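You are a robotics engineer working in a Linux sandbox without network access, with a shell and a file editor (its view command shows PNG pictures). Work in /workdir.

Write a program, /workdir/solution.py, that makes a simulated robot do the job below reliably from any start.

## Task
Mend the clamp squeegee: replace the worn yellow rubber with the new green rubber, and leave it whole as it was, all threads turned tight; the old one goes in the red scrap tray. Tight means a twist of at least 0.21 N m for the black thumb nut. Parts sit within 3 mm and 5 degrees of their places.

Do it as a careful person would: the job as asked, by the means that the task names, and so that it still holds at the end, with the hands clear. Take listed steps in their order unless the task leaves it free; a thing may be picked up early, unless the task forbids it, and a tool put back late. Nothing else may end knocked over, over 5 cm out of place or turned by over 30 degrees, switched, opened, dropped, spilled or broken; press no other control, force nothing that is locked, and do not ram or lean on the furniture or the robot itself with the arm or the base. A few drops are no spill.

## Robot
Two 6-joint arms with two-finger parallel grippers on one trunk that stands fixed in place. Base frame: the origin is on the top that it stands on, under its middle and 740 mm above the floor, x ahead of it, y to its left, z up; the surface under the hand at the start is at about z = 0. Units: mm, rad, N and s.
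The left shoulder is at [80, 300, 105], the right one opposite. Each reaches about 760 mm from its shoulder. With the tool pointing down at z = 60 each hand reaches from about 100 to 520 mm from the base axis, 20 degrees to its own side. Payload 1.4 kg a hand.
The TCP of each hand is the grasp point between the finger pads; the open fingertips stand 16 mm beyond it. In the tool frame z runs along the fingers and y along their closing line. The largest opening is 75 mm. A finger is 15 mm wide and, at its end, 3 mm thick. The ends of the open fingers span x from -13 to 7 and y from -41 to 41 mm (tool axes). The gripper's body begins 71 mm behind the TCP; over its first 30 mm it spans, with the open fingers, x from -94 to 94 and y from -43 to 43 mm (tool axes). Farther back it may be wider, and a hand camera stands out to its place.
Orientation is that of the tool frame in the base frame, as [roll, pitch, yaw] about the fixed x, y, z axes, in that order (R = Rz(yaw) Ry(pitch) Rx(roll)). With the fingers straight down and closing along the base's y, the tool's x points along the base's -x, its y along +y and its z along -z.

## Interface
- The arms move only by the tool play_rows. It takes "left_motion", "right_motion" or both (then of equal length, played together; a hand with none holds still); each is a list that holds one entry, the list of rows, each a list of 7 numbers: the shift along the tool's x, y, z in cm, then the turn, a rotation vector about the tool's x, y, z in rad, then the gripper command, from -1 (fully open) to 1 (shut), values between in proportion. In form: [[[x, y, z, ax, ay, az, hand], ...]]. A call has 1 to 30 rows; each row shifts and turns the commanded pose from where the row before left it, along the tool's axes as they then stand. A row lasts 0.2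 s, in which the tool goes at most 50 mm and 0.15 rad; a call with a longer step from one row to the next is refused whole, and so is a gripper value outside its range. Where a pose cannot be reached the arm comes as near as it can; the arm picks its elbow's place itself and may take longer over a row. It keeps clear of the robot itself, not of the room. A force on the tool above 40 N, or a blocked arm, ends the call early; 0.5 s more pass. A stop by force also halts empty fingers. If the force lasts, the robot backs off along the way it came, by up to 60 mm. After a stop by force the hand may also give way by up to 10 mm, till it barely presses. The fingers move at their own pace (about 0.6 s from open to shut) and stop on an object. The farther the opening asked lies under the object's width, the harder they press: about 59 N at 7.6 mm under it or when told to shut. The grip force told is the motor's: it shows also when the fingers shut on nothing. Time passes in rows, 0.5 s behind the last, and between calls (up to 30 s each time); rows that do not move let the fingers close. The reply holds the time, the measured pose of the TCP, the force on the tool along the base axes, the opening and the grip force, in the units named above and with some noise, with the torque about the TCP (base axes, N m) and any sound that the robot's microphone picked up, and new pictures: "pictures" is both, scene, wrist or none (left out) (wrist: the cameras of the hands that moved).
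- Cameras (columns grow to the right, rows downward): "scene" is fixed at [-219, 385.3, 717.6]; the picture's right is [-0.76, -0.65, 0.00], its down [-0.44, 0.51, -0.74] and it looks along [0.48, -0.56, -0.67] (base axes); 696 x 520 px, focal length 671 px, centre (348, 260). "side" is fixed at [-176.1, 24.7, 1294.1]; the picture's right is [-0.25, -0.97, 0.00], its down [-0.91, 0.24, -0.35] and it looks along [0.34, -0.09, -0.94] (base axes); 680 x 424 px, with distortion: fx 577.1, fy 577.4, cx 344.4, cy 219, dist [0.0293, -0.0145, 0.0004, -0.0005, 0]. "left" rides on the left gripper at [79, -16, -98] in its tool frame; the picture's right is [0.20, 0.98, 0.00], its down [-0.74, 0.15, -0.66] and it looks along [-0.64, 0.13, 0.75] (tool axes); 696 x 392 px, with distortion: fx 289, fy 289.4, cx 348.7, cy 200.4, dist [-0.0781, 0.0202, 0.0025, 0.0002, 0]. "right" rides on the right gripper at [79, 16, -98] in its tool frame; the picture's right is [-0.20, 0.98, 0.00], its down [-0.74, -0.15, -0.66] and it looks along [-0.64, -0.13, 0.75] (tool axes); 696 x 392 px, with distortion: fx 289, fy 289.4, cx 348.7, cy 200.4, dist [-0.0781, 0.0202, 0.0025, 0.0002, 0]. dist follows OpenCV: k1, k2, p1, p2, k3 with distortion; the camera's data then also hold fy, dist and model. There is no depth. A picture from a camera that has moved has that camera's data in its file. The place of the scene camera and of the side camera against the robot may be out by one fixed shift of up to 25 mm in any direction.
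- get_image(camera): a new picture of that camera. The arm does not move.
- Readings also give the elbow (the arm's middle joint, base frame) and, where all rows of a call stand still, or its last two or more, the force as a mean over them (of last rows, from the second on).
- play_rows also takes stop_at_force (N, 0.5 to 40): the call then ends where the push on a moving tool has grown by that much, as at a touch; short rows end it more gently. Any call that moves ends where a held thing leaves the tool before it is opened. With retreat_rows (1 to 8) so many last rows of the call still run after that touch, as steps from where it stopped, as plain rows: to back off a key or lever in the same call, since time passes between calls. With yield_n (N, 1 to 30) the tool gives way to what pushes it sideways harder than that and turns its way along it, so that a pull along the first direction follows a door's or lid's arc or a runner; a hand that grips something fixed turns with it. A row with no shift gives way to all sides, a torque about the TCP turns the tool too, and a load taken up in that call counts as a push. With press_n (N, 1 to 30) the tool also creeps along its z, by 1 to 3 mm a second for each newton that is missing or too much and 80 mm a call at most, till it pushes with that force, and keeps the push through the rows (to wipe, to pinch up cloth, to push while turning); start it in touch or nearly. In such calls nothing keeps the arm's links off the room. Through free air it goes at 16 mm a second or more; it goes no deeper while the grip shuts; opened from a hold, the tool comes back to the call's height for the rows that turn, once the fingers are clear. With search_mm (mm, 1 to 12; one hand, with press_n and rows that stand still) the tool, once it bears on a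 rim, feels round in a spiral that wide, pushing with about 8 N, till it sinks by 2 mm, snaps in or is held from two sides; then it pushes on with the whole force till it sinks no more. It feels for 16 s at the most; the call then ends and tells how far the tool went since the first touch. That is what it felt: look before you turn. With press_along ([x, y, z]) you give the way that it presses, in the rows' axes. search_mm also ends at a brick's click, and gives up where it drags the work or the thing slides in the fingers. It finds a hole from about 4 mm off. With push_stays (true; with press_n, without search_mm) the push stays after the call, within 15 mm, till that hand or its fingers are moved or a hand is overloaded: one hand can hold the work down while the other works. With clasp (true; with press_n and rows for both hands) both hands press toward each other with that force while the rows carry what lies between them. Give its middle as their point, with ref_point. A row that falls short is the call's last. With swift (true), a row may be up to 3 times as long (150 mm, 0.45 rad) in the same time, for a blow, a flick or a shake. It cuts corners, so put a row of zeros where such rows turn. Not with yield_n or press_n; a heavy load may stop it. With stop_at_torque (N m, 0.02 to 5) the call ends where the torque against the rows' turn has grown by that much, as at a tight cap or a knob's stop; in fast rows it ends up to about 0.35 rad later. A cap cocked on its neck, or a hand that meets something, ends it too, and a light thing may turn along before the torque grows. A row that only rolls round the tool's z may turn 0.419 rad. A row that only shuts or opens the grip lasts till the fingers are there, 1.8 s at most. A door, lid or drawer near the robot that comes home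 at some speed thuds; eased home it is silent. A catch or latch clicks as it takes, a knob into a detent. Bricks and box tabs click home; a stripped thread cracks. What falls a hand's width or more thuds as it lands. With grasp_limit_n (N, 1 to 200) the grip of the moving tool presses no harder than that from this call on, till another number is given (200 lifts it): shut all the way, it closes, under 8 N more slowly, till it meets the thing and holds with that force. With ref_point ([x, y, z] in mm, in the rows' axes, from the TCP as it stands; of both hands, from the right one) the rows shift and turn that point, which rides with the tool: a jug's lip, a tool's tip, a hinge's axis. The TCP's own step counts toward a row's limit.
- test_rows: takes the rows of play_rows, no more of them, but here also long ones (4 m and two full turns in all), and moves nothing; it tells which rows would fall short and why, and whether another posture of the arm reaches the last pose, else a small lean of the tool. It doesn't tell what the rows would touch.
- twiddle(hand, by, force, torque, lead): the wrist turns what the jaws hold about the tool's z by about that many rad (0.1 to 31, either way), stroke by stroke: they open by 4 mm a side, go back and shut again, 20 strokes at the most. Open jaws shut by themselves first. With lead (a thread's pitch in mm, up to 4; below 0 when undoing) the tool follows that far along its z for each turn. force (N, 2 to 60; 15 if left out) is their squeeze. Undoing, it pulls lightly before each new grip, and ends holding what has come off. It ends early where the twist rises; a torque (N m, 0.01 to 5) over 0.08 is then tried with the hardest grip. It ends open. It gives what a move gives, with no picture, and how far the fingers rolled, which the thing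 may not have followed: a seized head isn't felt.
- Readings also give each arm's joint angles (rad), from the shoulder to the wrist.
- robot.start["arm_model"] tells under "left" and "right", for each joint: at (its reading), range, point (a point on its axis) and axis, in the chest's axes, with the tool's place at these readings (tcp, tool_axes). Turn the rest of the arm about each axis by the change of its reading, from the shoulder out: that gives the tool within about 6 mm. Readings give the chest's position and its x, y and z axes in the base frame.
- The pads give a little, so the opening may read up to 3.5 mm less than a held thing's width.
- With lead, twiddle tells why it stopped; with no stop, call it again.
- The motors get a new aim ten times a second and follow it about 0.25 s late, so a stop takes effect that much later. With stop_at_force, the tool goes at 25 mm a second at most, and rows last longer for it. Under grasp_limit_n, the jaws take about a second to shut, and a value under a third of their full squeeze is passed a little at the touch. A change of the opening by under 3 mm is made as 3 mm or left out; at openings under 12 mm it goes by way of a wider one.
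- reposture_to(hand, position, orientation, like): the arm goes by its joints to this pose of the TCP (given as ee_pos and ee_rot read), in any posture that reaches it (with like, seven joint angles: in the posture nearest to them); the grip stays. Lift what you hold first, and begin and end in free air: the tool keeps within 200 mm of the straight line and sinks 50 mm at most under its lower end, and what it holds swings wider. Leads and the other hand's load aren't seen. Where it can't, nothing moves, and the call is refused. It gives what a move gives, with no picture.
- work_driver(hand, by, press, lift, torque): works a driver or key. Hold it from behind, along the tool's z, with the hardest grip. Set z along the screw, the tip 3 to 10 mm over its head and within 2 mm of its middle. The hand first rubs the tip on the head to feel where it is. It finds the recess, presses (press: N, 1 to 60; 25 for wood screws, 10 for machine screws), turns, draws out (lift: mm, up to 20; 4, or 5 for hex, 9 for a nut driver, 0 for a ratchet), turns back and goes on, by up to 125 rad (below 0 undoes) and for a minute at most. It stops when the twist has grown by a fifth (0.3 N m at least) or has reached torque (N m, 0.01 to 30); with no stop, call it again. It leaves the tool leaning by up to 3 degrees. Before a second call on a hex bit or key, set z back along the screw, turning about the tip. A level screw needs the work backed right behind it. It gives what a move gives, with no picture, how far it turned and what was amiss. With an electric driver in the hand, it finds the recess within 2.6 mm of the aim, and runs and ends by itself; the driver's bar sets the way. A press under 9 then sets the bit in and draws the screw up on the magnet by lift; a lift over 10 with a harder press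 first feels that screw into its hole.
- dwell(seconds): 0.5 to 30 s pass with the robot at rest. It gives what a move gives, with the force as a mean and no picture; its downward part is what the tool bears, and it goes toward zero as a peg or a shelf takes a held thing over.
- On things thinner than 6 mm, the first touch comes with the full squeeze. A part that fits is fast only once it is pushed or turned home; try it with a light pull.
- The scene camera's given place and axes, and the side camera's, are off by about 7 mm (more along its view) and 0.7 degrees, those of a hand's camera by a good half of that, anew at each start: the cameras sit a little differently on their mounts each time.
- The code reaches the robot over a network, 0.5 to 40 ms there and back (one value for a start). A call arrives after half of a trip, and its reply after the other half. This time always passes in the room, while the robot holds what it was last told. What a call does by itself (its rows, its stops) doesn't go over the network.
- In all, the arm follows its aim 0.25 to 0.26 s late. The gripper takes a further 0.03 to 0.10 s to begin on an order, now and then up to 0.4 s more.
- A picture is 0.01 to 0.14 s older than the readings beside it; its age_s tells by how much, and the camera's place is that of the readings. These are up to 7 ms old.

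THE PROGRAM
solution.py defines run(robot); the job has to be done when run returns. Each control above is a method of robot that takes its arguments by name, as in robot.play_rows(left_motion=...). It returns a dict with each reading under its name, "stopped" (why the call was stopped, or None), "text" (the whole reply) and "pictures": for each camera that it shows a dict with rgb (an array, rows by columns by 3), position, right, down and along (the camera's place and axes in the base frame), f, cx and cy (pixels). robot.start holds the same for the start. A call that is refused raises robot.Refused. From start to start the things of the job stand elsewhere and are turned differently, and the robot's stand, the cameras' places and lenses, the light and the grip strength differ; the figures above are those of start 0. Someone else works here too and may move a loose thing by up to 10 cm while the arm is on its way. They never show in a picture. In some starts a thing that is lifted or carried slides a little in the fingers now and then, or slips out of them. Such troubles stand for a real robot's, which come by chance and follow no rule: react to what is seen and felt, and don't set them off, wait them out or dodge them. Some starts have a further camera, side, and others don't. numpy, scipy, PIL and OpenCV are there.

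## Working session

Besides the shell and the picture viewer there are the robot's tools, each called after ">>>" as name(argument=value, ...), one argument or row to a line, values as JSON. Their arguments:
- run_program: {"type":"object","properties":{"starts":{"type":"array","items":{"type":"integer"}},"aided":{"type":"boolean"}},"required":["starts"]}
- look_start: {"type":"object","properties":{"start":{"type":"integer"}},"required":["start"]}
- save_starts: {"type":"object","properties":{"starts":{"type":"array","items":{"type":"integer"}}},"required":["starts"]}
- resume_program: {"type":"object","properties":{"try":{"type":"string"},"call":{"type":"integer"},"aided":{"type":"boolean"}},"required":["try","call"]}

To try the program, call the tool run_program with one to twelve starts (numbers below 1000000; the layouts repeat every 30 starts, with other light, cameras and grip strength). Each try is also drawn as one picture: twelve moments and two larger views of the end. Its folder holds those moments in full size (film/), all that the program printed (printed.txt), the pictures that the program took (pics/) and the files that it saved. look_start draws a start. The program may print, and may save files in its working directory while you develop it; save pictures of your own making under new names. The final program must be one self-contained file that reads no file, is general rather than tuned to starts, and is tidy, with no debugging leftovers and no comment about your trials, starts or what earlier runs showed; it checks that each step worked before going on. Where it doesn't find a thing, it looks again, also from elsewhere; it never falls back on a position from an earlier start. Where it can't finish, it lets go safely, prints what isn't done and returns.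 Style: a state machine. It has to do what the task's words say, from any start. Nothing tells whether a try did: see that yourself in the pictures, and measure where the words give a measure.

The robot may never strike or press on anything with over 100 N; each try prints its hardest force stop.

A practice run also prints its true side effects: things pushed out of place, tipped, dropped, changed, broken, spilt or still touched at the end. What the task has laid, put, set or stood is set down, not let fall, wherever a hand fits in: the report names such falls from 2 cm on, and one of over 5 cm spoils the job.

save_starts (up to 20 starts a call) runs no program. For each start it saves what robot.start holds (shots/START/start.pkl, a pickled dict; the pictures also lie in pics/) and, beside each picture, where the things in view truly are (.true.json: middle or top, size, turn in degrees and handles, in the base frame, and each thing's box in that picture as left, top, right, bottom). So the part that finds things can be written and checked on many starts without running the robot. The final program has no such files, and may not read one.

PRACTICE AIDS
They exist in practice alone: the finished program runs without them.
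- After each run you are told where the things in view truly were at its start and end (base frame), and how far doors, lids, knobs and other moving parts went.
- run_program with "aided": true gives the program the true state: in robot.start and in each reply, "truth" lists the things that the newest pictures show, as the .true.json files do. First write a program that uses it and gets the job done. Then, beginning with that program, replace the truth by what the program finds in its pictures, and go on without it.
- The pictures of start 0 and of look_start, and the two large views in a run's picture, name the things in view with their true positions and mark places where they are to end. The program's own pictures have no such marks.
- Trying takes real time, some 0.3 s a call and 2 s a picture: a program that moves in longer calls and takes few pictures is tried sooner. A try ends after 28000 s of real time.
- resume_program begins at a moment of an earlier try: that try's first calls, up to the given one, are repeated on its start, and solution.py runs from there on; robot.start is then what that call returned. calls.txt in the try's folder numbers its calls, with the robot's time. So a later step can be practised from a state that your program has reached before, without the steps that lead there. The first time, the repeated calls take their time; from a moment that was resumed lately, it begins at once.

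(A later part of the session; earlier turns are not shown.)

```bash
cd /workdir/dev && cat src/c_things.py src/d_arm.py
```

```text
# ---------------------------------------------------------------- the things of the job

BOARD_TOP, PLATE_TOP, RUBBER_TOP, BAR_TOP, STUD_TOP = 9.0, 17.0, 26.0, 38.0, 46.0
BOARD_SIZE = (-160, 120, -370, 370)
TRAY_FLOOR = 4.0
STUDS = (-60.0, 60.0)
HARDEST = 200            # as a limit on the squeeze: none
LEANS = (-0.83, 0.56)    # how far the hand can lean over the board, toward its camera and away from it
ENOUGH_POINTS = 24       # of an outline, to judge it by
FAIR, GOOD = 0.36, 0.7   # shares of an outline that a picture bears out


def shares(kinds, fitting):
    """For each kind of outline that shows, the share of its points that fit."""
    return {kind: fitting[kinds == kind].mean() for kind in set(kinds) if np.sum(kinds == kind) >= 8}


class Thing:
    """A rigid thing: its shapes, and its `marks` (a material and a face each) to find it by from afar."""
    middle, postures = at(), [at()]   # the postures are the ways it may be turned under a mark

    def __init__(self, name, pose, marks, shapes):
        self.name, self.pose, self.marks, self.shapes = name, pose, marks, shapes
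        self.corners = np.vstack([shape.vertices for shape in shapes])
        self.holder = None   # while an arm holds it, `pose` is given in that arm's tool frame
        self.match = 0.0     # how well the last picture bore out its outline, from 0 to 1
        self.lost = False    # whether it was missed where it should have shown
        self.alarms = []     # poses at which it was not seen well enough
        self.doubt = self.spread(1, 0, 0, 0.4)

    @property
    def seen(self):
        return self.match > FAIR

    def place(self):
        return self.holder.tool() @ self.pose if self.holder else self.pose

    def bottom(self):
        return apply(self.place(), self.corners)[:, 2].min()

    def resting(self, posture, x, y, floor):
        """Its pose when turned so, with its middle over that place on a floor of that height."""
        foot = np.r_[(posture @ self.middle)[:2, 3], apply(posture, self.corners)[:, 2].min()]
        return at(*[x, y, floor] - foot) @ posture

    def spread(self, xy, z, tilt, yaw):
        """A covariance of its pose, from deviations along the board's axes in mm and degrees."""
        axes = np.kron(np.eye(2), self.place()[:3, :3])
        return axes.T @ np.diag(np.square([xy, xy, z, tilt * DEG, tilt * DEG, yaw * DEG]) + 1e-10) @ axes

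    def unsettle(self, *deviations):
        self.doubt = self.doubt + self.spread(*deviations)

    def judge(self, points, kinds, fitting):
        """Its ends or holes have to fit as well as its sides, or a shift along it would pass unnoticed."""
        fits = shares(np.where(abs(points[:, 1]) > self.corners[:, 1].max() - 4, 'end', kinds), fitting)
        along = [fits[kind] for kind in ('end', 'hole') if kind in fits] or [GOOD]
        return min(fits.get('side', 0), 0.7 * max(along) + 0.3 * min(along))


class Board(Thing):
    def __init__(self):
        face = rectangle(*BOARD_SIZE, BOARD_TOP)
        cleats = [box(x0, x1, side * y0, side * y1, BOARD_TOP, 15) for side in (-1, 1)
                  for x0, x1, y0, y1 in ((-26.5, -16.5, 65, 95), (35, 85, 101.5, 111.5))]
        rests = [box(x - 4, x + 4, 305, 345, BOARD_TOP, PLATE_TOP) for x in (-60, 20)]
        super().__init__('board', at(), [('wood', face)],
                         [Shape(face, 'wood', 'mat', 0.4), *map(Shape, cleats + rests)])

    def spread(self, *deviations):
        """The board is the frame of all places, so there is no doubt about its own."""
        return super().spread(0, 0, 0, 0)

    def judge(self, points, kinds, fitting):
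        return fitting.mean()


class Handle(Thing):
    def __init__(self):
        studs = [Shape(cylinder(0, y, PLATE_TOP, STUD_TOP, 2.8)) for y in STUDS]
        super().__init__('handle', at(), [('brown', rectangle(49, 90, -100, 100, 35))], [
            Shape(box(48.7, 89.6, -99.7, 99.7, 18.5, 38.4, 6.6), 'brown', '~brown', 1.2),
            Shape(rectangle(-15, 90, -100, 100, PLATE_TOP - 0.2), 'metal', '~metal'),
            Shape(box(-15, 90, -100, 100, BOARD_TOP, PLATE_TOP)), Shape(box(50, 91, -99, 99, 16, 25)), *studs])

    def judge(self, points, kinds, fitting):
        """Its ends melt into the cleats that hold it."""
        return fitting.mean()


class Tray(Thing):
    def __init__(self):
        walls = [box(*extent, 0, 21.5) for side in (-1, 1)
                 for extent in ((side * 50, side * 54, -122, 122), (-52, 52, side * 120, side * 124))]
        super().__init__('scrap tray', at(-20, -270, BOARD_TOP, -np.pi / 2),
                         [('red', rectangle(-55, 55, -125, 125, 16))],
                         [Shape(box(-55.2, 55.2, -125.3, 125.3, 0, 22, 3.4), 'red', '~red', 1.4, hollow=True),
                          Shape(box(-52, 52, -122, 122, 1, TRAY_FLOOR)), *map(Shape, walls)])


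class Part(Thing):
    """A thing to pick up; its origin is on its underside, in the middle between its holes.

    `grasp` is the tool's pose on it for fitting it, and `parking` where it is laid aside if there is room.
    """
    stud = 0.0   # where along the handle its origin belongs
    squeeze = HARDEST

    def span(self, grasp):
        """The opening that the fingers read when they hold it so."""
        raise NotImplementedError

    def grasps(self):
        """The ways to hold it as it lies, each with how far it falls short of the best."""
        raise NotImplementedError

    def set_on(self, place):
        """The poses, best first, in which its holder may let go of it for it to end up on that place."""
        raise NotImplementedError

    def conform(self, opening):
        """Take the shape and the pose that it has between fingers this far apart."""


class Strip(Part):
    """A flat strip with two holes. It may lie flat, lean on something or stand on a long edge."""
    holes = [(0, y, 0) for y in STUDS]
    PINCH = 8.0   # how far beyond the TCP the pads bear on it

    def __init__(self, name, pose, material, edges, thickness):
        self.material, self.thickness, self.breadth = material, thickness, edges[1] - edges[0]
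        self.middle = at(np.mean(edges), 0, thickness / 2)
        super().__init__(name, pose, [(material, rectangle(*edges, -100, 100, thickness))], self.outlines(*edges))
        self.postures = [at(yaw=yaw) @ leaned(roll * DEG) for roll in (0, 30, -30, 60, -60, 89, -89)
                         for yaw in ((0, np.pi) if sum(edges) else (0,))]

    def outlines(self, *edges):
        raise NotImplementedError

    def hole_outlines(self, noise):
        return [Shape(circle(0, y, z, 3.7)[::way], 'any', self.material, noise, 'hole')
                for y in STUDS for z, way in ((self.thickness, 1), (0, -1))]

    def span(self, grasp):
        return (self.thickness if abs(grasp[2, 1]) > 0.7 else self.breadth) - 1

    def grasps(self):
        """Grips across its edges or, where it is steep, across its faces, which square up to the pads."""
        roll, choices = np.arctan2(-self.pose[2, 0], self.pose[2, 2]), []
        by_edges = 0, self.grasp[2, 3] - self.thickness / 2, 0.14
        by_faces = -np.copysign(np.pi / 2, roll), self.breadth / 2, 0.7
        for turn, reach, most_skew in (by_edges, by_faces):
            for skew in {np.clip(roll + turn, -lean, lean) - roll - turn for lean in (0.7, 0.5, 0.25, 0)}:
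                pinch = self.middle @ leaned(turn) @ at(z=reach - self.PINCH) @ leaned(skew)
                choices += [(4 * abs(turn) + 6 * abs(skew) / most_skew + abs(y) / 15 + yaw / 9 + 1.5 * rise,
                             pinch @ at(0, y - 5, self.PINCH + rise, np.pi / 2 + yaw) @ DOWN)
                            for y, yaw, rise in product(range(-60, 61, 15), (0, np.pi), (0, 2, 4)) if abs(skew) < most_skew]
        return choices

    def can_be_fitted_with(self, grasp):
        miss = to_twist(inv(self.grasp) @ grasp)
        return norm(miss[:3]) < 3 and norm(miss[3:]) < 0.15

    def set_on(self, place):
        """Held by its faces, it is stood on its lower edge, leaning so that it falls flat."""
        if abs(self.pose[1, 2]) < 0.7:
            return [place]
        side = np.sign(self.pose[2, 0])
        edge = at(self.middle[0, 3] + side * self.breadth / 2)
        return [place @ edge @ leaned(side * (np.arctan2(self.breadth, self.thickness) - 0.28)) @ inv(edge)]

    def conform(self, opening):
        by_faces = opening < self.breadth - 6
        half = np.clip(np.inf if by_faces else opening + self.give, self.breadth - 4, self.breadth) / 2
        self.shapes = self.outlines(self.middle[0, 3] - half, self.middle[0, 3] + half)
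        if self.holder:
            across = self.pose[:3, 2 if by_faces else 0]
            turn = from_twist([0, 0, self.PINCH, *np.cross(across, [0, np.sign(across[1]), 0])])
            squared = turn @ at(z=-self.PINCH) @ self.pose
            self.pose = at(y=-(squared @ self.middle)[1, 3]) @ squared


class Rubber(Strip):
    grasp, squeeze, give = at(-10, -5, 16.5, np.pi / 2) @ DOWN, 20, 0.15
    parking = at(-100, 145, BOARD_TOP)

    def __init__(self, name, pose, colour):
        super().__init__(name, pose, colour, (-35, 15), 9)

    def outlines(self, *edges):
        return [Shape(box(*edges, -100, 100, 0, 9), self.material, '~' + self.material), *self.hole_outlines(0.8)]


class Bar(Strip):
    grasp, give = at(0, -5, 17.5, np.pi / 2) @ DOWN, 3.5
    parking = at(-20, -165, BOARD_TOP, -np.pi / 2)

    def __init__(self):
        super().__init__('clamp bar', at(z=RUBBER_TOP), 'metal', (-14, 14), 12)

    def outlines(self, *edges):
        return [Shape(box(*edges, -100, 100, 0, 12)), Shape(rectangle(*edges, -100, 100, 11.8), 'metal'),
                *self.hole_outlines(0.5)]


class Nut(Part):
    """A knurled disc on a narrow hub. It may lie upright, upside down or on its rim."""
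    holes, middle, grasp = [(0, 0, 0)], at(z=10.2), at(-3.5, 0, 18.5) @ DOWN
    postures = [at(), leaned(np.pi), *[at(yaw=yaw * DEG) @ leaned(np.pi / 2) for yaw in range(0, 360, 36)]]

    def __init__(self, name, stud):
        marks = [(material, circle(0, 0, 12, 15)) for material in ('~wood', 'black')]
        super().__init__(name, at(0, stud, BAR_TOP), marks, [
            Shape(cylinder(0, 0, 4.7, 15.7, 13.7), 'any', 'lighter', 1.2),
            Shape(cylinder(0, 0, 0.2, 4.7, 7), 'any', 'lighter', 1.2, 'hub'),
            Shape(circle(0, 0, 15.9, 13.5), 'dark', noise=0.8),
            Shape(circle(0, 0, 4.6, 13.5)[::-1], 'dark', noise=0.8),
            Shape(circle(0, 0, 16, 3.15), 'any', 'lighter', kind='hole'),
            Shape(circle(0, 0, 0, 4.0)[::-1], 'any', 'dark', 0.8, 'hole')])
        self.stud, self.parking = stud, at(-70, stud / 2 - 15, BOARD_TOP)

    def span(self, grasp):
        return 26.8

    def judge(self, points, kinds, fitting):
        """Part of a nut's rim may melt into its shadow, but its hole or its hub always shows."""
        fits = shares(kinds, fitting)
        if 'hole' in fits:
            return min(fits['hole'], fitting.mean() + 0.1)
        return min(fits.get('hub', 0), fitting.mean())

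    def grasps(self):
        """Grips across the rim. One that leans the way the nut is tipped leaves more room to right it."""
        middle, axis, choices = (self.pose @ self.middle)[:3, 3], self.pose[:3, 2], []
        for yaw in np.arctan2(axis[1], axis[0]) + np.arange(0, 360, 180 if norm(axis[:2]) > 0.25 else 15) * DEG:
            for lean in (-0.35, 0, 0.3, LEANS[1]):
                lean_to_right = lean - tipped(at(yaw=-yaw) @ self.pose)
                left_over = abs(np.clip(lean_to_right, *LEANS) - lean_to_right)
                hold = at(*middle, yaw) @ leaned(lean) @ inv(self.middle) @ self.grasp
                choices += [(20 * left_over + 9 * abs(lean) + rise / 2, inv(self.pose) @ at(z=rise) @ hold)
                            for rise in (0, 2, 4, 6)]
        return choices

    def can_be_fitted_with(self, grasp):
        return tilt_of(grasp @ DOWN) < 8 * DEG

    def set_on(self, place):
        """It is set as nearly upright as the hand can lean."""
        lean = np.clip(-tipped(DOWN @ self.pose), *LEANS)
        yaws = self.holder.bearing(place) + np.linspace(-1.9, 1.9, 21)
        yaws = yaws[np.argsort(0.1 * abs(yaws - yaws.mean()) + abs(lean * np.cos(yaws)))]
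        return [self.resting(at(yaw=yaw) @ leaned(lean) @ DOWN @ self.pose, *place[:3, 3]) for yaw in yaws]

# ---------------------------------------------------------------- the arms

class Chain:
    """The joints of one arm, as the robot describes them."""

    def __init__(self, model, chest):
        self.used = [i for i, axis in enumerate(model['axis']) if norm(axis) > 0.5]
        self.home = np.array(model['at'])[self.used]
        self.low, self.high = np.array(model['range'])[self.used].T + [[0.03], [-0.03]]
        self.points = apply(chest, np.array(model['point'])[self.used])
        axes = np.array(model['axis'])[self.used] @ chest[:3, :3].T
        self.axes = axes / norm(axes)[:, None]
        tool_axes = Rotation.from_matrix(np.array(model['tool_axes']).T).as_matrix()
        self.tool = chest @ rigid(model['tcp'], tool_axes)

    def forward(self, joints, with_jacobian=False):
        pose, axes, points = np.eye(4), [], []
        for axis, point, turn in zip(self.axes, self.points, joints - self.home):
            axes.append(pose[:3, :3] @ axis)
            points.append(apply(pose, point))
            rotation = cv2.Rodrigues(axis * turn)[0]
            pose = pose @ rigid(point - rotation @ point, rotation)
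        pose = pose @ self.tool
        if with_jacobian:
            return pose, np.c_[np.cross(axes, pose[:3, 3] - np.array(points)), axes].T
        return pose

    def inverse(self, goal, joints, offsets=0.0):
        """Joint readings for a pose; at a joint's limit the tool leans rather than miss the place."""
        weight = np.array([1, 1, 1, 40, 40, 40])
        for _ in range(40):
            pose, jacobian = self.forward(joints + offsets, True)
            turn = Rotation.from_matrix(goal[:3, :3] @ pose[:3, :3].T).as_rotvec()
            error = np.r_[goal[:3, 3] - pose[:3, 3], turn] * weight
            free = np.ones(6, bool)
            for _ in range(2):
                part = jacobian * weight[:, None] * free
                step = np.linalg.solve(part.T @ part + 4 * np.eye(6), part.T @ error)
                free = ~(((joints <= self.low) & (step < 0)) | ((joints >= self.high) & (step > 0)))
            joints = np.clip(joints + step / max(1, abs(step).max() / 0.25), self.low, self.high)
            if abs(step).max() < 2e-5:
                break
        return joints


# The outline of the finger on the tool's +y side, y counted from its pad.
FINGER = np.array([[-43.1, 1.66, -27.35], [-7.1, -0.19, 13.56], [4.59, 0.32, 15.41],
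                   [5.75, 2.74, 14.96], [5.95, 7.5, -12.71], [6.12, 25.0, -55.0]])
FINGER_ROOT = np.array([[7.0, 27.0, -58.0], [7.0, 28.0, -75.0], [-60.0, 0.0, -75.0]])
FULL_OPENING = 75.0
SHIVER = np.array([1, 1, -1, 1, 1, 1])


def fingers(points, opening):
    """Points of one finger, placed on both."""
    return [(points + [0, opening / 2, 0]) * [1, side, 1] for side in (-1, 1)]


def hand_points(opening):
    """Points on the edges of the fingers and on the camera, which are what may run into things."""
    edge = np.vstack([[-92, 0, -52], FINGER[0], [-11, 0, 16], [6, 0, 16], FINGER[3:]])
    camera = [(x, y, z) for x, z in ((88, -93), (102, -107)) for y in range(-30, 31, 10)]
    return np.vstack([*fingers(np.vstack(np.linspace(edge[:-1], edge[1:], 10)), opening), camera])


class Arm:
    """One arm: where its tool truly is on the board, and how to bring it somewhere else.

    `errors` holds the six joints' offsets from their readings, then the board's x, y, z and yaw
    in the base frame. `lag` is how far each joint's command is ahead of the joint by friction.
    """
    ERROR_START = np.r_[np.full(6, 2.5 * DEG), 20, 20, 1.5, 2 * DEG]
    ERROR_DRIFT = np.r_[np.array([0.2, 0.1, 0.1, 0.12, 0.15, 0.1]) * DEG, 0.1, 0.1, 0.1, 0]

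    def __init__(self, robot, side):
        self.robot, self.side = robot, side
        start = robot.start
        self.chain = Chain(start['arm_model'][side], rigid(start['chest position'], np.array(start['chest axes']).T))
        self.assume_board(at())
        self.friction = np.array([0.25, 0.55, 0.47, 0.3, 0.32, 0.38]) * DEG
        self.lag, self.unsure = np.zeros(6), 30.0
        self.opening = FULL_OPENING
        self.note(start)
        self.command = self.plan = self.rest = self.sighted_at = self.joints
        self.load = None
        self.mount = inv(self.chain.forward(self.joints)) @ View(start['pictures'][side]).told_pose

    def note(self, reply):
        """Take in the readings of a reply."""
        def reading(name):
            return np.array(reply[f'{self.side}_{name}'])
        pose = rigid(reading('ee_pos'), Rotation.from_euler('xyz', reading('ee_rot')).as_matrix())
        self.joints = self.chain.inverse(pose, reading('joint angles')[self.chain.used])
        self.width, self.force, self.twist = float(reading('grip_width')), reading('ft_force'), reading('moment')[2]
        self.reply = reply
        return reply

    def tool(self, errors=None, joints=None):
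        errors = self.errors if errors is None else errors
        joints = self.joints if joints is None else joints
        return inv(at(*errors[6:])) @ self.chain.forward(joints + errors[:6])

    def joints_for(self, pose, near):
        return self.chain.inverse(at(*self.errors[6:]) @ pose, near, self.errors[:6])

    def aim(self):
        return self.tool(joints=self.plan)

    def assume_board(self, pose):
        self.errors = np.r_[np.zeros(6), pose[:3, 3], yaw_of(pose)]
        self.doubt = np.diag(self.ERROR_START ** 2)

    def grown_doubt(self):
        """The covariance of `errors`, which grows with the way gone since the last picture."""
        way = norm((self.joints - self.sighted_at) * [1, 1, 1, 1, 1, 0.3])
        return self.doubt + np.diag(np.square(self.ERROR_DRIFT * (0.7 + min(way, 2))))

    def is_out(self):
        return abs(self.plan - self.rest).max() > 0.15

    def grips(self):
        return -4.5 < self.width - self.load.span(inv(self.load.pose)) < 14

    def way_to(self, pose):
        """From the arm's foot to a place, as seen from above."""
        return pose[:2, 3] - apply(inv(at(*self.errors[6:])), self.chain.points[0])[:2]

    def is_handy(self, pose):
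        return 150 < norm(self.way_to(pose)) < 440

    def bearing(self, pose):
        """The direction on the board from the arm's foot to a place: the middle of the wrist's range."""
        return np.arctan2(*self.way_to(pose)[::-1])

    def heading(self, pose):
        """A tool pose's yaw, counted so that it does not jump within the wrist's range."""
        return self.bearing(pose) + wrap(yaw_of(pose @ DOWN) - self.bearing(pose))

    def between(self, start, goal, step, turn):
        """Tool poses on the straight way from `start` to `goal`, at most that far apart."""
        ends = [np.r_[pose[:3, 3], self.heading(pose), to_twist(at(yaw=-self.heading(pose)) @ pose @ DOWN)[3:]]
                for pose in (start, goal)]
        way = ends[1] - ends[0]
        count = int(np.ceil(max(1, norm(way[:3]) / step, norm(way[3:]) / turn)))
        return [at(*row[:4]) @ from_twist([0, 0, 0, *row[4:]]) @ DOWN for row in np.linspace(*ends, count + 1)[1:]]

    def reaches(self, pose, lean=1.5 * DEG):
        """Whether the tool gets there, leaning by no more than that and well clear of the other, resting arm."""
        near = np.r_[self.bearing(pose) + self.errors[9], self.rest[1:]]
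        joints = self.joints_for(pose, near)
        miss = to_twist(inv(pose) @ self.tool(joints=joints))
        sideways = abs(self.chain.forward(joints)[1, 3] - self.chain.points[0, 1])
        return bool(norm(miss[:3]) < 3 and norm(miss[3:]) < lean and sideways < 460)

    def reaches_with_load(self, goal):
        return self.reaches(goal @ inv(self.load.pose))

    def overhang(self, goal):
        """How far the fingertips stand out below the load when that is at its goal."""
        hand = apply(goal @ inv(self.load.pose), hand_points(self.width))
        return max(0.0, apply(goal, self.load.corners)[:, 2].min() - hand[:, 2].min())

    def view(self):
        """The hand camera's picture, with the fingers masked."""
        if self.side not in self.reply['pictures']:
            self.reply = dict(self.reply, pictures=self.robot.get_image(camera=self.side)['pictures'])
        view = View(self.reply['pictures'][self.side])
        body = np.array([[7, -70, -66], [7, 0, -66], [7, 70, -66], [7, 70, -95], [7, -70, -95]])
        for outline in [*fingers(np.vstack([FINGER, FINGER_ROOT]), self.width), body]:
            corners = view.project(apply(inv(self.mount), outline)).round().astype(np.int32)
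            cv2.fillPoly(view.hidden, [corners], 255)
        view.hidden = cv2.dilate(view.hidden, np.ones((5, 5), np.uint8))
        return view

    def calibrate_mount(self):
        """Find how the camera sits on the hand from the outline of the fingers."""
        view = self.view()
        view.hidden[:] = 0
        counts = [20, 5, 2, 10, 20]
        piece = np.repeat(np.arange(5), counts)
        share = np.concatenate([np.arange(1, n + 1) / (n + 1) for n in counts])[:, None]
        points, ahead = [np.vstack(fingers(FINGER[piece] + part * np.diff(FINGER, axis=0)[piece], self.width))
                         for part in (share, share + 0.01)]
        sides = np.repeat([-1, 1], len(piece))[:, None]
        scale = np.array([3, 3, 3, 0.003, 0.003, 0.003])
        told = inv(self.chain.forward(self.joints)) @ view.told_pose

        def pixels(shift, which=points):
            return view.project(apply(inv(told @ from_twist(shift * scale)), which))

        shift = np.zeros(6)
        for window in (28, 16, 8, 4, 3):
            along = pixels(shift, ahead) - pixels(shift)
            normals = along[:, ::-1] * [1, -1] * sides / norm(along)[:, None]
            offsets, quality, _ = view.find_edges(pixels(shift), normals, 'black', '~black', window)
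            found = pixels(shift) + offsets[:, None] * normals
            for _ in range(4):
                misses = ((pixels(shift) - found) * normals).sum(1)
                slopes = np.array([((pixels(shift + 1e-3 * unit) - pixels(shift)) * normals).sum(1) * 1e3
                                   for unit in np.eye(6)])
                weighted = slopes * 2 * (quality > 0.3) / (1 + (4 * misses / window) ** 2) ** 2
                shift = shift - np.linalg.solve(weighted @ slopes.T + np.eye(6), weighted @ misses + shift)
        self.mount = told @ from_twist(shift * scale)
        return np.mean((quality > 0.3) & (abs(misses) < 0.8))

    def play(self, commands, opening=None, rest=1, look=False, **options):
        """Send the joints through `commands`; returns why the robot stopped early, if it did."""
        self.opening = self.opening if opening is None else opening
        grip = float(np.clip(1 - 2 * self.opening / FULL_OPENING, -1, 1))
        poses = [self.chain.forward(self.command)]
        for last, joints in zip([self.command, *commands], commands):
            twist = to_twist(inv(poses[-1]) @ self.chain.forward(joints)) / (3 if options.get('swift') else 1)
            count = 1 + int(max(norm(twist[:3]) / 46, norm(twist[3:]) / 0.14))
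            poses += map(self.chain.forward, np.linspace(last, joints, count + 1)[1:])
        steps = [to_twist(inv(a) @ b) for a, b in zip(poses, poses[1:])] + [np.zeros(6)] * rest
        rows = [[*(step * [.1, .1, .1, 1, 1, 1]).tolist(), grip] for step in steps]
        self.command = commands[-1] if len(commands) else self.command
        for first in range(0, len(rows), 30):
            pictures = 'wrist' if look and first + 30 >= len(rows) else 'none'
            motion = {f'{self.side}_motion': [rows[first:first + 30]]}
            reply = self.note(self.robot.play_rows(**motion, pictures=pictures, **options))
            if reply['stopped'] or 'out of reach' in reply['text']:
                return reply['stopped'] or 'fell short of its aim'
        return None

    def route(self, goals, step, turn):
        """Commands along straight lines through the goals, ahead by what friction holds back."""
        commands = []
        for start, goal in zip([self.aim(), *goals], goals):
            for pose in self.between(start, goal, step, turn):
                joints = self.joints_for(pose, self.plan)
                self.lag = np.clip(self.lag + 3 * (joints - self.plan), -self.friction, self.friction)
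                self.plan = joints
                commands.append(joints + self.lag)
        return commands

    def resync(self, scatter=6.0):
        """In free air, learn from where the joints came to rest where the command stands."""
        share = self.unsure / (self.unsure + scatter)
        self.plan = self.plan + share * (self.joints - self.plan)
        self.command = self.plan + self.lag
        self.unsure *= 1 - share

    def move(self, *goals, step=25.0, turn=0.11, settle=False, free=True, **options):
        """Go through the goals. To settle, a fading shiver then frees the joints of their friction."""
        before = self.plan
        commands = self.route(goals, step, turn)
        self.unsure += 0.2 + 15 * np.sum((self.plan - before)[:5] ** 2)
        if settle:
            commands += [self.plan + (-1) ** k * size * self.friction * SHIVER
                         for k, size in enumerate(np.linspace(2.6, 0, 10))]
            self.lag = np.zeros(6)
        stopped = self.play(commands, **options)
        if stopped:   # the robot's command now stands where the joints do
            self.command = self.plan = self.joints
            self.lag, self.unsure = np.zeros(6), 100.0
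            if 'stop_at_torque' not in options:
                raise Setback(f'the {self.side} arm {stopped}')
        elif free:
            self.resync(1.0 if settle else 6.0)
        return stopped

    def grip(self, opening, **options):
        self.move(opening=opening, free=False, **options)
```

```bash
cd /workdir/dev && cat src/e_scene.py src/f_handling.py
```

```text
# ---------------------------------------------------------------- what the cameras tell

NARROW, WIDE, WIDEST = (8, 4, 2.5), (20, 12, 6, 3, 2.5), (40, 30, 20, 12, 8, 4, 2.5)   # search windows, pixels
Edges = namedtuple('Edges', 'points pixels normals weights contrast noise kinds')


def spot(sights, marks, area, yaws, cell, count=1):
    """The likeliest poses of a pattern of marks within an area, in the frame of the cameras' poses.

    The pictures are laid flat at each mark's height, and the pattern is tried at every place and yaw.
    """
    reach = int(max(norm(np.array(face)[:, :2]).max() for _, face in marks) / cell) + 8
    xs, ys = [np.arange(low - reach * cell, high + reach * cell, cell) for low, high in (area[:2], area[2:])]
    ground = np.dstack(np.meshgrid(xs, ys))
    plans = []
    for material, face in marks:
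        votes, voters = 0, 0
        for view, camera in sights:
            points = apply(inv(camera), np.insert(ground, 2, face[0][2], axis=2))
            pixels = view.project(points)
            shown = view.sees(pixels) & (points[..., 2] > 20)
            votes += shown * (1.3 * looks_like(view.colours(pixels), material, view.level) - 0.3)
            voters += shown
        plans.append(np.float32(votes / np.maximum(voters, 1)))
    best, best_yaw = -np.inf, 0
    for yaw in yaws:
        score = 0
        for plan, (_, face) in zip(plans, marks):
            stencil = np.zeros((2 * reach + 1,) * 2, np.float32)
            cv2.fillPoly(stencil, [np.int32(16 * (apply(at(yaw=yaw), face)[:, :2] / cell + reach))], 1, shift=4)
            rim = cv2.dilate(stencil, np.ones((9, 9), np.uint8)) - stencil
            score += cv2.matchTemplate(plan, stencil - 0.6 * rim, cv2.TM_CCORR) / stencil.sum() / len(marks)
        best, best_yaw = np.maximum(best, score), np.where(score > best, yaw, best_yaw)
    found = []
    for _ in range(count):
        row, column = np.unravel_index(np.argmax(best), best.shape)
        if best[row, column] > 0.1:
            found.append(at(xs[column + reach], ys[row + reach], 0, best_yaw[row, column]))
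        cv2.circle(best, (int(column), int(row)), int(18 / cell), -1, -1)
    return found


def footprint(points, margin):
    hull = cv2.convexHull(np.float32(points[:, :2]))
    return cv2.convexHull(np.float32(hull + circle(0, 0, 0, margin)[::3, :2]).reshape(-1, 2))


class Scene:
    """The things on the board, and where they are thought to be."""

    def __init__(self):
        self.board, self.handle, self.tray, self.bar = Board(), Handle(), Tray(), Bar()
        self.old = Rubber('worn rubber', at(z=PLATE_TOP), 'yellow')
        self.new = Rubber('new rubber', at(-20, 335, PLATE_TOP, np.pi / 2), 'green')
        self.nuts = [Nut('right nut', STUDS[0]), Nut('left nut', STUDS[1])]
        self.things = [self.board, self.handle, self.tray, self.old, self.new, self.bar, *self.nuts]

    def on_studs(self, part):
        holes = apply(inv(self.handle.pose) @ part.place(), part.holes)
        near = np.hypot(holes[:, 0], abs(holes[:, 1]) - STUDS[1]) < 4.5
        return bool(near.all() and holes[:, 2].max() < STUD_TOP - 0.5)

    def riders(self):
        """The parts that go wherever the handle goes."""
        return [part for part in self.things if isinstance(part, Part) and not part.holder and self.on_studs(part)]

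    def jostle(self):
        """Allow for the squeegee's play between its cleats after it was touched."""
        self.handle.unsettle(1.2, 0, 0, 0.6)
        for part in self.riders():
            part.unsettle(0.25, 0, 0, 0.15)

    def floor(self, part, points, margin):
        """The height of the highest thing but `part` within `margin` of the points, as seen from above."""
        outline = footprint(points, margin)
        bodies = [apply(thing.place(), shape.vertices) for thing in self.things if thing is not part
                  for shape in thing.shapes if not shape.hollow]
        return max([0.0] + [body[:, 2].max() for body in bodies
                            if cv2.intersectConvexConvex(outline, cv2.convexHull(np.float32(body[:, :2])))[0] > 0])

    def room(self, part, points):
        """How far each set of points stays from all things but `part`; below zero, one is inside."""
        gaps = [(apply(inv(thing.place()), points) @ shape.walls[:, :3].T + shape.walls[:, 3]).max(-1).min(-1)
                for thing in self.things if thing is not part for shape in thing.shapes if shape.solid]
        return np.min(gaps, axis=0)

    def try_poses(self, arm, view, thing, guesses, deviations):
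        """Fit a thing from each of the guesses, and take the best fit if it beats the present one."""
        def clearness(fit):
            return fit.edges[thing].contrast @ fit.fitting[thing] / (len(fit.fitting[thing]) + ENOUGH_POINTS)

        fits = []
        for guess in guesses:
            fits.append(Fit(self, arm, view, WIDE, (thing, guess, deviations)))
            if fits[-1].matches[thing] > 0.9:
                return fits[-1].accept()
        fits += [Fit(self, arm, view, NARROW[1:], (thing, fit.nudged(thing), deviations))
                 for fit in sorted(fits, key=clearness)[-6:]]
        best = max(fits, key=lambda fit: clearness(fit) * (1 + fit.matches[thing]))
        if best.matches[thing] > max(0.6, thing.match + 0.1):
            best.accept()


class Fit:
    """The arm's errors and the things' poses that lay the outlines best on a hand camera's picture.

    With a `trial` (a thing, a guess of its pose, and deviations) only that thing is moved.
    """

    def __init__(self, scene, arm, view, windows, trial=None):
        self.scene, self.arm, self.view, self.trial = scene, arm, view, trial
        self.riders = scene.riders()
        self.starts = {thing: thing.pose for thing in scene.things}
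        doubts = {thing: thing.doubt for thing in scene.things}
        if trial:
            thing, self.starts[trial[0]], deviations = trial
            axes = np.kron(np.eye(2), thing.pose[:3, :3].T @ self.starts[thing][:3, :3])
            doubts = {thing: axes.T @ thing.spread(*deviations) @ axes}
        self.blocks = {thing: slice(10 + 6 * k, 16 + 6 * k) for k, thing in enumerate(doubts)}
        root = block_diag(np.linalg.cholesky(arm.grown_doubt()) * (not trial), *map(np.linalg.cholesky, doubts.values()))
        state = np.zeros(len(root))
        for window in windows:
            poses = self.in_camera(root @ state)
            self.edges = {thing: self.find_edges(thing, poses, window) for thing in self.blocks}
            trust = 0.15 * np.concatenate([edges.weights for edges in self.edges.values()])
            for tolerance in (window / 2, window / 4, window / 5):
                misses, slopes = self.linearise(root @ state)
                miss, slopes = np.concatenate(list(misses.values())), slopes @ root
                weighted = slopes.T * trust / (1 + (miss / max(tolerance, 0.7)) ** 2) ** 2
                information = weighted @ slopes + np.eye(len(root))
                state = state - np.linalg.solve(information, weighted @ miss + state)
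        self.change, self.doubt = root @ state, root @ np.linalg.solve(information, root.T)
        self.strain, self.misses = state @ state, self.linearise(self.change)[0]
        self.fitting = {thing: (abs(self.misses[thing]) < 0.5 + 1.5 * edges.noise) & (edges.weights > 0)
                        for thing, edges in self.edges.items()}
        self.matches = {thing: thing.judge(edges.points, edges.kinds, self.fitting[thing])
                        if len(edges.points) >= ENOUGH_POINTS else 0.0 for thing, edges in self.edges.items()}

    def camera(self, change):
        return self.arm.tool(self.arm.errors + change[:10]) @ self.arm.mount

    def poses(self, change):
        poses = {thing: start @ from_twist(change[self.blocks[thing]]) if thing in self.blocks else start
                 for thing, start in self.starts.items()}
        shift = poses[self.scene.handle] @ inv(self.scene.handle.pose)
        return {thing: shift @ pose if thing in self.riders else pose for thing, pose in poses.items()}

    def in_camera(self, change):
        camera = self.camera(change)
        return {thing: inv(self.arm.mount if thing.holder else camera) @ pose
                for thing, pose in self.poses(change).items()}

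    def find_edges(self, thing, poses, window):
        """A thing's visible outline points, and the edges that the picture has near them."""
        pieces = [Edges(np.zeros((0, 3)), np.zeros((0, 2)), np.zeros((0, 2)), [], [], [], np.zeros(0, str))]
        for shape in (shape for shape in thing.shapes if shape.inner):
            points, pixels, normals = shape.outline(self.view, poses[thing])
            if not len(points):
                continue
            shown = self.view.sees(pixels[None])[0]
            for other, pose in poses.items():
                eye, targets = inv(pose)[:3, 3], apply(inv(pose) @ poses[thing], points)
                if other is thing and shape.solid and shape.inner == 'any':   # no edge shows against more of the same
                    targets = 2 * targets - eye
                for cover in other.shapes:
                    if cover.solid and cover is not shape and not (shape.hollow and other is thing):
                        shown &= ~cover.covers(eye, targets, -0.4 if other is thing else 0.6)
            if shown.any():
                points, pixels, normals = points[shown], pixels[shown], normals[shown]
                offsets, quality, contrast = self.view.find_edges(pixels, normals, shape.inner, shape.outer, window)
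                weights = quality * (quality > 0.2) / shape.noise ** 2
                pieces.append(Edges(points, pixels + offsets[:, None] * normals, normals, weights, contrast,
                                    [shape.noise] * len(points), [shape.kind] * len(points)))
        return Edges(*map(np.concatenate, zip(*pieces)))

    def linearise(self, change):
        """By how many pixels each thing's points miss their edges, and how that varies with `change`."""
        camera, poses, project = self.camera(change), self.in_camera(change), self.view.project
        motion = np.array([to_twist(inv(camera) @ self.camera(change[:10] + 1e-5 * unit)) for unit in np.eye(10)]) * 1e5
        misses, slopes = {}, []
        for thing, edges in self.edges.items():
            seen = apply(poses[thing], edges.points)
            miss, *nudged = [((project(seen + nudge) - edges.pixels) * edges.normals).sum(1)
                             for nudge in (0, *1e-3 * np.eye(3))]
            pull = (np.array(nudged) - miss).T * 1e3
            slope = np.zeros((len(seen), len(change)))
            for body in (thing, self.scene.handle) if thing in self.riders and not self.trial else (thing,):
                along = pull @ poses[body][:3, :3]
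                slope[:, self.blocks[body]] = np.c_[along, np.cross(apply(inv(poses[body]), seen), along)]
            if not thing.holder:
                slope[:, :10] = -np.c_[pull, np.cross(seen, pull)] @ motion.T
            misses[thing] = miss
            slopes.append(slope)
        return misses, np.vstack(slopes)

    def nudged(self, thing):
        """The thing's pose, shifted by a few millimetres to where most of its outline lies on edges."""
        pose, poses = self.poses(self.change)[thing], self.in_camera(self.change)

        def support(other):
            edges = self.find_edges(thing, {**poses, thing: poses[thing] @ inv(pose) @ other}, 2)
            return edges.contrast.sum()
        return max((at(x, y) @ pose for x, y in product(np.linspace(-6, 6, 9), repeat=2)), key=support)

    def merit(self):
        return sum(fitting.sum() for fitting in self.fitting.values()) - self.strain

    def missed(self):
        """The things that should show in the picture, but do not."""
        return [thing for thing, fitting in self.fitting.items()
                if len(fitting) >= 2 * ENOUGH_POINTS and fitting.mean() < 0.3 and self.matches[thing] <= FAIR]

    def accept(self):
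        for thing, match in self.matches.items():
            thing.match, thing.lost = match, match <= FAIR and (thing.lost or thing in self.missed())
        seen = [thing for thing in self.blocks if thing.seen]
        if not self.trial and any(not thing.holder for thing in seen):
            self.arm.errors, self.arm.doubt = self.arm.errors + self.change[:10], self.doubt[:10, :10]
            self.arm.sighted_at = self.arm.joints
        if not self.trial and any(thing in self.riders for thing in seen):
            seen.append(self.scene.handle)
        for thing, block in self.blocks.items():
            if thing in seen:
                thing.doubt = self.doubt[block, block]
            else:
                self.change[block] = 0
        for thing, pose in self.poses(self.change).items():
            thing.pose = from_twist(to_twist(pose))


# ---------------------------------------------------------------- looking, picking up, setting down

GAPE, _ = GAPES = (16.0, 7.0)   # how much wider than a part the fingers open: as a rule, and in a tight spot
CLEAR_HEIGHT = 80.0   # at this height the fingertips pass over everything on the board
SEARCH_AREA = (-300, 140, -460, 460)
OUTLOOKS = {'right': [at(-45, 0, 125, 0.5), at(-70, -190, 130, 0.0), at(-110, 60, 135, 1.0), at(-120, -60, 140, 1.6)],
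            'left': [at(-75, 210, 125, -1.1), at(-60, 240, 125, -0.2), at(-40, 310, 120, -1.2)]}


class Bench(Scene):
    """The two arms at the board, with the skills that all steps share."""

    def __init__(self, robot):
        super().__init__()
        self.robot = robot
        self.arms = self.right, self.left = Arm(robot, 'right'), Arm(robot, 'left')
        self.blocked = []    # places where a part would not come to rest
        self.misgrips = []   # tool poses at which a part could not be gripped

    # ------------------------------------------------------------ the empty hand

    def use(self, arm):
        """Have the other arm out of the way."""
        self.withdraw(self.left if arm is self.right else self.right)

    def nearest_first(self, thing):
        return sorted(self.arms, key=lambda arm: norm(arm.way_to(thing.pose)))

    def withdraw(self, arm):
        if arm.is_out():
            self.travel(arm, arm.tool(joints=arm.rest))

    def travel(self, arm, goal, **options):
        """Bring the empty hand over a place, clear of everything on the way."""
        here = arm.aim()
        way_up = [raised(here, CLEAR_HEIGHT)] * 2 if here[2, 3] < CLEAR_HEIGHT - 4 else []
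        arm.move(*way_up, raised(goal, CLEAR_HEIGHT), **options)

    # ------------------------------------------------------------ looking

    def look(self, arm):
        """Bring the arm's and the things' places up to date from the hand camera."""
        view = arm.view()
        for thing in self.things:
            if thing.holder:
                thing.unsettle(0.7, 0.7, 1, 0.5)
            elif thing.seen:
                thing.unsettle(0.15, 0, 0, 0.08)
        max((Fit(self, arm, view, windows) for windows in (NARROW, WIDE)), key=Fit.merit).accept()
        return view

    def find_board(self, arm):
        """Tie an arm to the board: roughly by the colours, then closely by the outlines."""
        marks = [(material, apply(thing.pose, face)) for thing in (self.board, self.handle, self.tray, self.old, self.new)
                 for material, face in thing.marks]
        for number, outlook in enumerate(OUTLOOKS[arm.side][:3] * 2):
            views = [View(picture) for camera, picture in self.robot.start['pictures'].items()
                     if number % 2 or camera in ('left', 'right')]
            rough = spot([(view, view.told_pose) for view in views], marks, (100, 550, -400, 400),
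                         np.arange(-45, 46, 3) * DEG, 6.0)
            if not rough:
                continue
            arm.assume_board(rough[0])
            arm.move(outlook @ DOWN, opening=FULL_OPENING, look=True)
            if arm.calibrate_mount() < 0.55:
                continue
            view = arm.view()
            for shift in spot([(view, arm.tool() @ arm.mount)], marks, (-70, 70, -70, 70), np.arange(-10, 11) * DEG, 3.0):
                arm.assume_board(rough[0] @ shift)
            fit = Fit(self, arm, view, WIDEST)
            if fit.matches[self.board] > 0.55 and min(fit.matches[self.handle], fit.matches[self.old]) > FAIR:
                return fit.accept()
        raise Setback(f'the {arm.side} hand does not see the squeegee on its board')

    def search(self, arm, view, thing):
        """Look for a thing all over the hand camera's picture, in every posture."""
        is_nut, camera = isinstance(thing, Nut), arm.tool() @ arm.mount
        yaws = [0] if is_nut else np.arctan2(-thing.pose[0, 1], thing.pose[1, 1]) + np.arange(-90, 90, 3) * DEG
        tried = [(nut.place() @ nut.middle, 20) for nut in self.nuts if is_nut and nut is not thing and not nut.lost]
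        guesses = [thing.pose]
        for height, mark in product((BOARD_TOP, BAR_TOP), thing.marks):
            for place in spot([(view, at(z=-height) @ camera)], [mark], SEARCH_AREA, yaws, 3.0, count=4):
                if all(norm((place - other)[:2, 3]) > radius for other, radius in tried):
                    tried.append((place, 5))
                    floor = self.floor(thing, apply(place, np.array(mark[1]) * 0.4), 1)
                    floor = min(floor, STUD_TOP - 3) if isinstance(thing, Part) else thing.pose[2, 3]
                    guesses += [thing.resting(place @ posture, *(place @ thing.middle)[:2, 3], floor)
                                for posture in thing.postures]
        deviations = (6, 2, 1, 15) if is_nut else (6, 8, 7, 3) if isinstance(thing, Strip) else (6, 1, 0.3, 3)
        self.try_poses(arm, view, thing, guesses, deviations)

    def above(self, arm, thing, turns):
        """Outlooks over the thing's last place, with the wrist turned by so much."""
        x, y, _ = thing.pose[:3, 3]
        outlooks = [at(np.clip(x, -110, -20), y, 125, arm.bearing(thing.pose) + turn) for turn in turns]
        return [outlook for outlook in outlooks if arm.reaches(outlook @ DOWN, 8 * DEG)]

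    def confirms(self, arm, outlook, thing):
        """Look for a thing from an outlook; tells whether it is where it was thought to be."""
        self.travel(arm, outlook @ DOWN, opening=FULL_OPENING, look=True)
        view, before = self.look(arm), apply(thing.pose, thing.corners)
        if thing.match < GOOD:
            self.search(arm, view, thing)
        return thing.match > GOOD and norm(apply(thing.pose, thing.corners)[:, None] - before).min(1).max() < 6

    def find(self, thing):
        """Look from one outlook after the other; a thing that turns up elsewhere has to show there twice."""
        last = thing.pose
        for arm in self.nearest_first(thing):
            self.use(arm)
            for outlook in sorted(self.above(arm, thing, [0]) + OUTLOOKS[arm.side], key=lambda pose: norm((pose - last)[:3, 3])):
                if self.confirms(arm, outlook, thing):
                    return
                if thing.seen and any(self.confirms(arm, other, thing) for other in self.above(arm, thing, (0.7, -0.7))):
                    return

    def make_sure_of(self, thing):
        thing.lost = True
        self.find(thing)
        if thing.lost:
            raise Setback('is nowhere to be seen', thing)

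    def track(self, arm, thing):
        """Take a look with an eye on one thing; tells whether it shows about where it was."""
        if arm.load and not arm.grips():
            raise Setback('is not in the fingers', arm.load)
        (self.handle if thing in self.riders() else thing).unsettle(0.8, 0, 0, 0.4)
        view = self.look(arm)
        if thing.match < GOOD and thing.holder:
            slides = [at(x) for x in (0, -7, 7, -16, 16, -26, 26)] + [leaned(turn) for turn in (-0.2, 0.2, -0.45, 0.45)]
            self.try_poses(arm, view, thing, [slide @ thing.pose for slide in slides], (3, 3, 5, 2))
        elif thing.match < GOOD:
            self.try_poses(arm, view, thing, [thing.pose], (3, 0.3, 0.2, 3))
        return thing.seen

    def watch(self, arm, thing):
        """Insist on seeing a thing, but make do with a poor sight of it where that was a false alarm before."""
        if not self.track(arm, thing) and (thing.lost or not count_near(thing.pose, thing.alarms)):
            thing.alarms.append(thing.pose)
            raise Setback('is not where it was', thing)

    def align(self, arm, thing, goal, tolerance):
        """Move and look in turns until the tool stands at `goal()`, which follows the thing."""
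        for _ in range(5):
            arm.move(goal(), step=8, settle=True, look=True)
            self.watch(arm, thing)
            way = (arm.tool() - goal())[:3, 3]
            miss = max(norm(way[:2]), abs(way[2]) / 2, 60 * abs(yaw_of(arm.tool() @ inv(goal()))))
            if miss < tolerance:
                return
        if miss > tolerance + 2:
            raise Setback('cannot be lined up with', thing)

    def squeegee_rises(self, arm):
        """Whether the hand camera shows the handle off the board."""
        doubt = self.handle.doubt
        self.handle.unsettle(0, 3, 2.5, 0)
        fit = max((Fit(self, arm, arm.view(), windows) for windows in (NARROW, WIDE)), key=Fit.merit)
        self.handle.doubt = doubt
        return apply(fit.poses(fit.change)[self.handle], Strip.holes)[:, 2].max() > 3.5

    # ------------------------------------------------------------ picking up

    def clearance(self, part, grasps, gape):
        """How much room the open hand has with each of these grasps on the part as it lies."""
        points = np.array([apply(part.pose @ grasp, hand_points(part.span(grasp) + gape)) for grasp in grasps])
        return np.minimum(self.room(part, points), points[..., 2].min(1) - min(part.bottom(), BOARD_TOP))

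    def grasp_for(self, arm, part, goal):
        """The best way for the arm to hold the part where it lies, and if possible at its goal as well."""
        costs, grasps = map(np.array, zip(*part.grasps()))
        for gape in GAPES:
            costs += np.maximum(0, 1.5 - self.clearance(part, grasps, gape))
        for k, tool in enumerate(part.pose @ grasps):
            costs[k] += 0.1 * abs(arm.heading(tool) - arm.bearing(tool)) + 3 * count_near(tool, self.misgrips)
        within_reach = list(islice((grasp for grasp in grasps[np.argsort(costs)] if arm.reaches(part.pose @ grasp)), 4))
        return max(within_reach, key=lambda grasp: isinstance(part, Nut) or arm.reaches(goal @ grasp), default=None)

    def pick(self, arm, part, grasp):
        """Grip a part where it lies, with the fingers opened no wider than there is room for."""
        gape = max(GAPES, key=lambda gape: min(1, *self.clearance(part, [grasp], gape)) + gape / 9)
        self.misgrips.append(part.pose @ grasp)
        self.use(arm)
        self.travel(arm, part.pose @ grasp @ at(z=-22), opening=part.span(grasp) + gape, look=True)
        self.watch(arm, part)
        self.align(arm, part, lambda: part.pose @ grasp @ at(z=-22), 2.5)
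        self.align(arm, part, lambda: part.pose @ grasp, 1.3)
        arm.grip(0, look=True, grasp_limit_n=part.squeeze)
        self.take(arm, part)
        self.watch(arm, part)
        self.misgrips.pop()

    def fetch(self, part, goal):
        """Pick a part up with an arm that can bring it to the goal."""
        for arm in self.nearest_first(part):
            grasp = self.grasp_for(arm, part, goal)
            if grasp is not None:
                self.pick(arm, part, grasp)
                return arm
        raise Setback('is out of reach', part)

    def take(self, arm, part):
        part.pose, part.holder, arm.load = inv(arm.tool()) @ part.pose, arm, part
        part.unsettle(1, 0.5, 1, 1)
        part.conform(arm.width)
        arm.unsure += 10
        self.jostle()

    def lift(self, arm, height):
        """Draw the held part straight up until all of it is above that height."""
        part, start = arm.load, arm.aim()
        for _ in range(4):
            if part.bottom() >= height:
                return arm.resync()
            arm.move(at(z=height - part.bottom() + 5) @ raised(arm.aim(), arm.tool()[2, 3]), step=3, free=False, look=True)
            self.track(arm, part)
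            if height > STUD_TOP and self.squeegee_rises(arm):
                arm.move(start, step=3, free=False)
                raise Setback('takes the handle along', part)
        raise Setback('does not come up', part)

    # ------------------------------------------------------------ setting down

    def carry(self, arm, goal):
        """Carry the held part to above its goal, never higher than what lies beneath calls for."""
        part = arm.load
        self.lift(arm, self.floor(part, apply(part.place(), part.corners), 8) + 3)
        tools = [arm.aim(), *arm.between(arm.aim(), goal @ inv(part.pose), 10, 0.08)]
        bodies = [apply(tool @ part.pose, part.corners) for tool in tools]
        least = STUD_TOP if max(tilt_of(tool @ DOWN) for tool in tools) > 0.25 else RUBBER_TOP - 4
        floors = ndimage.maximum_filter1d([max(least, self.floor(part, body, 8)) for body in bodies], 3)
        heights = (floors - 10 * abs(np.subtract.outer(*[np.arange(len(floors))] * 2))).max(axis=1) + 9
        arm.move(*[at(z=height - body[:, 2].min()) @ tool for height, body, tool in zip(heights, bodies, tools)], look=True)
        self.track(arm, part)

    def set_down(self, arm, goal):
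        """Lower the held part until it rests at its goal, and let go."""
        part = arm.load
        overhang, body = arm.overhang(goal), apply(goal, part.corners)
        tool = at(z=overhang) @ goal @ inv(part.pose)
        arm.move(at(z=7) @ tool, step=6, free=False)
        for press in (3, 7):
            arm.move(at(z=-press) @ tool, step=2.5, free=False, look=True)
            self.track(arm, part)
            if (apply(part.place(), part.corners) - body)[:, 2].mean() < overhang + 2.5:
                return self.release(arm, body[:, 2].min())
        self.blocked.append(goal)
        raise Setback('does not come to rest', part)

    def unload(self, arm):
        part = arm.load
        part.pose, part.holder, arm.load = part.place(), None, None
        part.doubt, part.lost = part.spread(1.5, 0, 0, 1), True
        part.conform(np.inf)
        arm.unsure += 10
        self.jostle()
        return part

    def release(self, arm, height):
        """Open, rise, and see how the part has come to lie on a floor of that height."""
        part = self.unload(arm)
        part.pose = at(*part.pose[:2, 3], height, yaw_of(part.pose))
        part.doubt = part.spread(1.5, 0, 0, 1)
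        if self.on_studs(part):
            part.pose, part.doubt = self.handle.pose @ at(0, part.stud, height), part.spread(0.4, 0, 0, 0.3)
        arm.grip(arm.width + GAPE)
        if abs(arm.aim()[2, 1]) > 0.2:   # the part leans on the lower finger, which has to slide out
            arm.move(arm.aim() @ at(z=-35), step=3)
        self.travel(arm, at(*arm.aim()[:3, 3], arm.heading(arm.aim())) @ DOWN, step=10, look=True)
        self.look(arm)
        if part.match < GOOD:
            self.make_sure_of(part)

    def is_free(self, part, place, margin):
        """Whether the part has that much room on the board round a place where it has not failed to rest."""
        low, high = np.reshape(BOARD_SIZE, (2, 2)).T
        body = apply(place, part.corners)
        return (((body[:, :2] > low + 8) & (body[:, :2] < high - 8)).all()
                and all(norm((place - other)[:2, 3]) > 40 for other in self.blocked)
                and self.floor(part, body, margin) < BOARD_TOP + 1)

    def free_place(self, arm):
        """Where to lay the load aside: near its parking, and so that the right hand can take it again."""
        part, hand = arm.load, hand_points(arm.width + GAPE)
        is_nut = isinstance(part, Nut)
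        shifts = product(range(-120, 181, 15), range(-330, 331, 15), [0] if is_nut else range(-150, 181, 30))
        for (margin, ready), (x, y, turn) in product(((18, True), (8, True), (8, False)), sorted(shifts, key=norm)):
            place = at(x, y) @ part.parking @ at(yaw=turn * DEG)
            if not (self.right.is_handy(place) and self.is_free(part, place, margin)):
                continue
            if ready and part is self.new and not self.right.reaches(place @ part.grasp):
                continue
            for goal in part.set_on(place):
                if arm.reaches_with_load(goal) and self.room(part, apply(goal @ inv(part.pose), hand)) > 5:
                    return goal
        raise Setback(f'there is no room for the {part.name}')

    def park(self, part):
        """Lay a part on a free place of the board, minding what has been moved there meanwhile."""
        arm = part.holder or self.fetch(part, part.parking)
        for _ in range(3):
            goal = self.free_place(arm)
            self.carry(arm, goal)
            for thing in self.things:
                if thing.lost and isinstance(thing, Part) and not thing.holder:
                    self.search(arm, arm.view(), thing)
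            if self.is_free(part, goal, 4):
                break
        self.set_down(arm, goal)
        self.blocked.clear()
```

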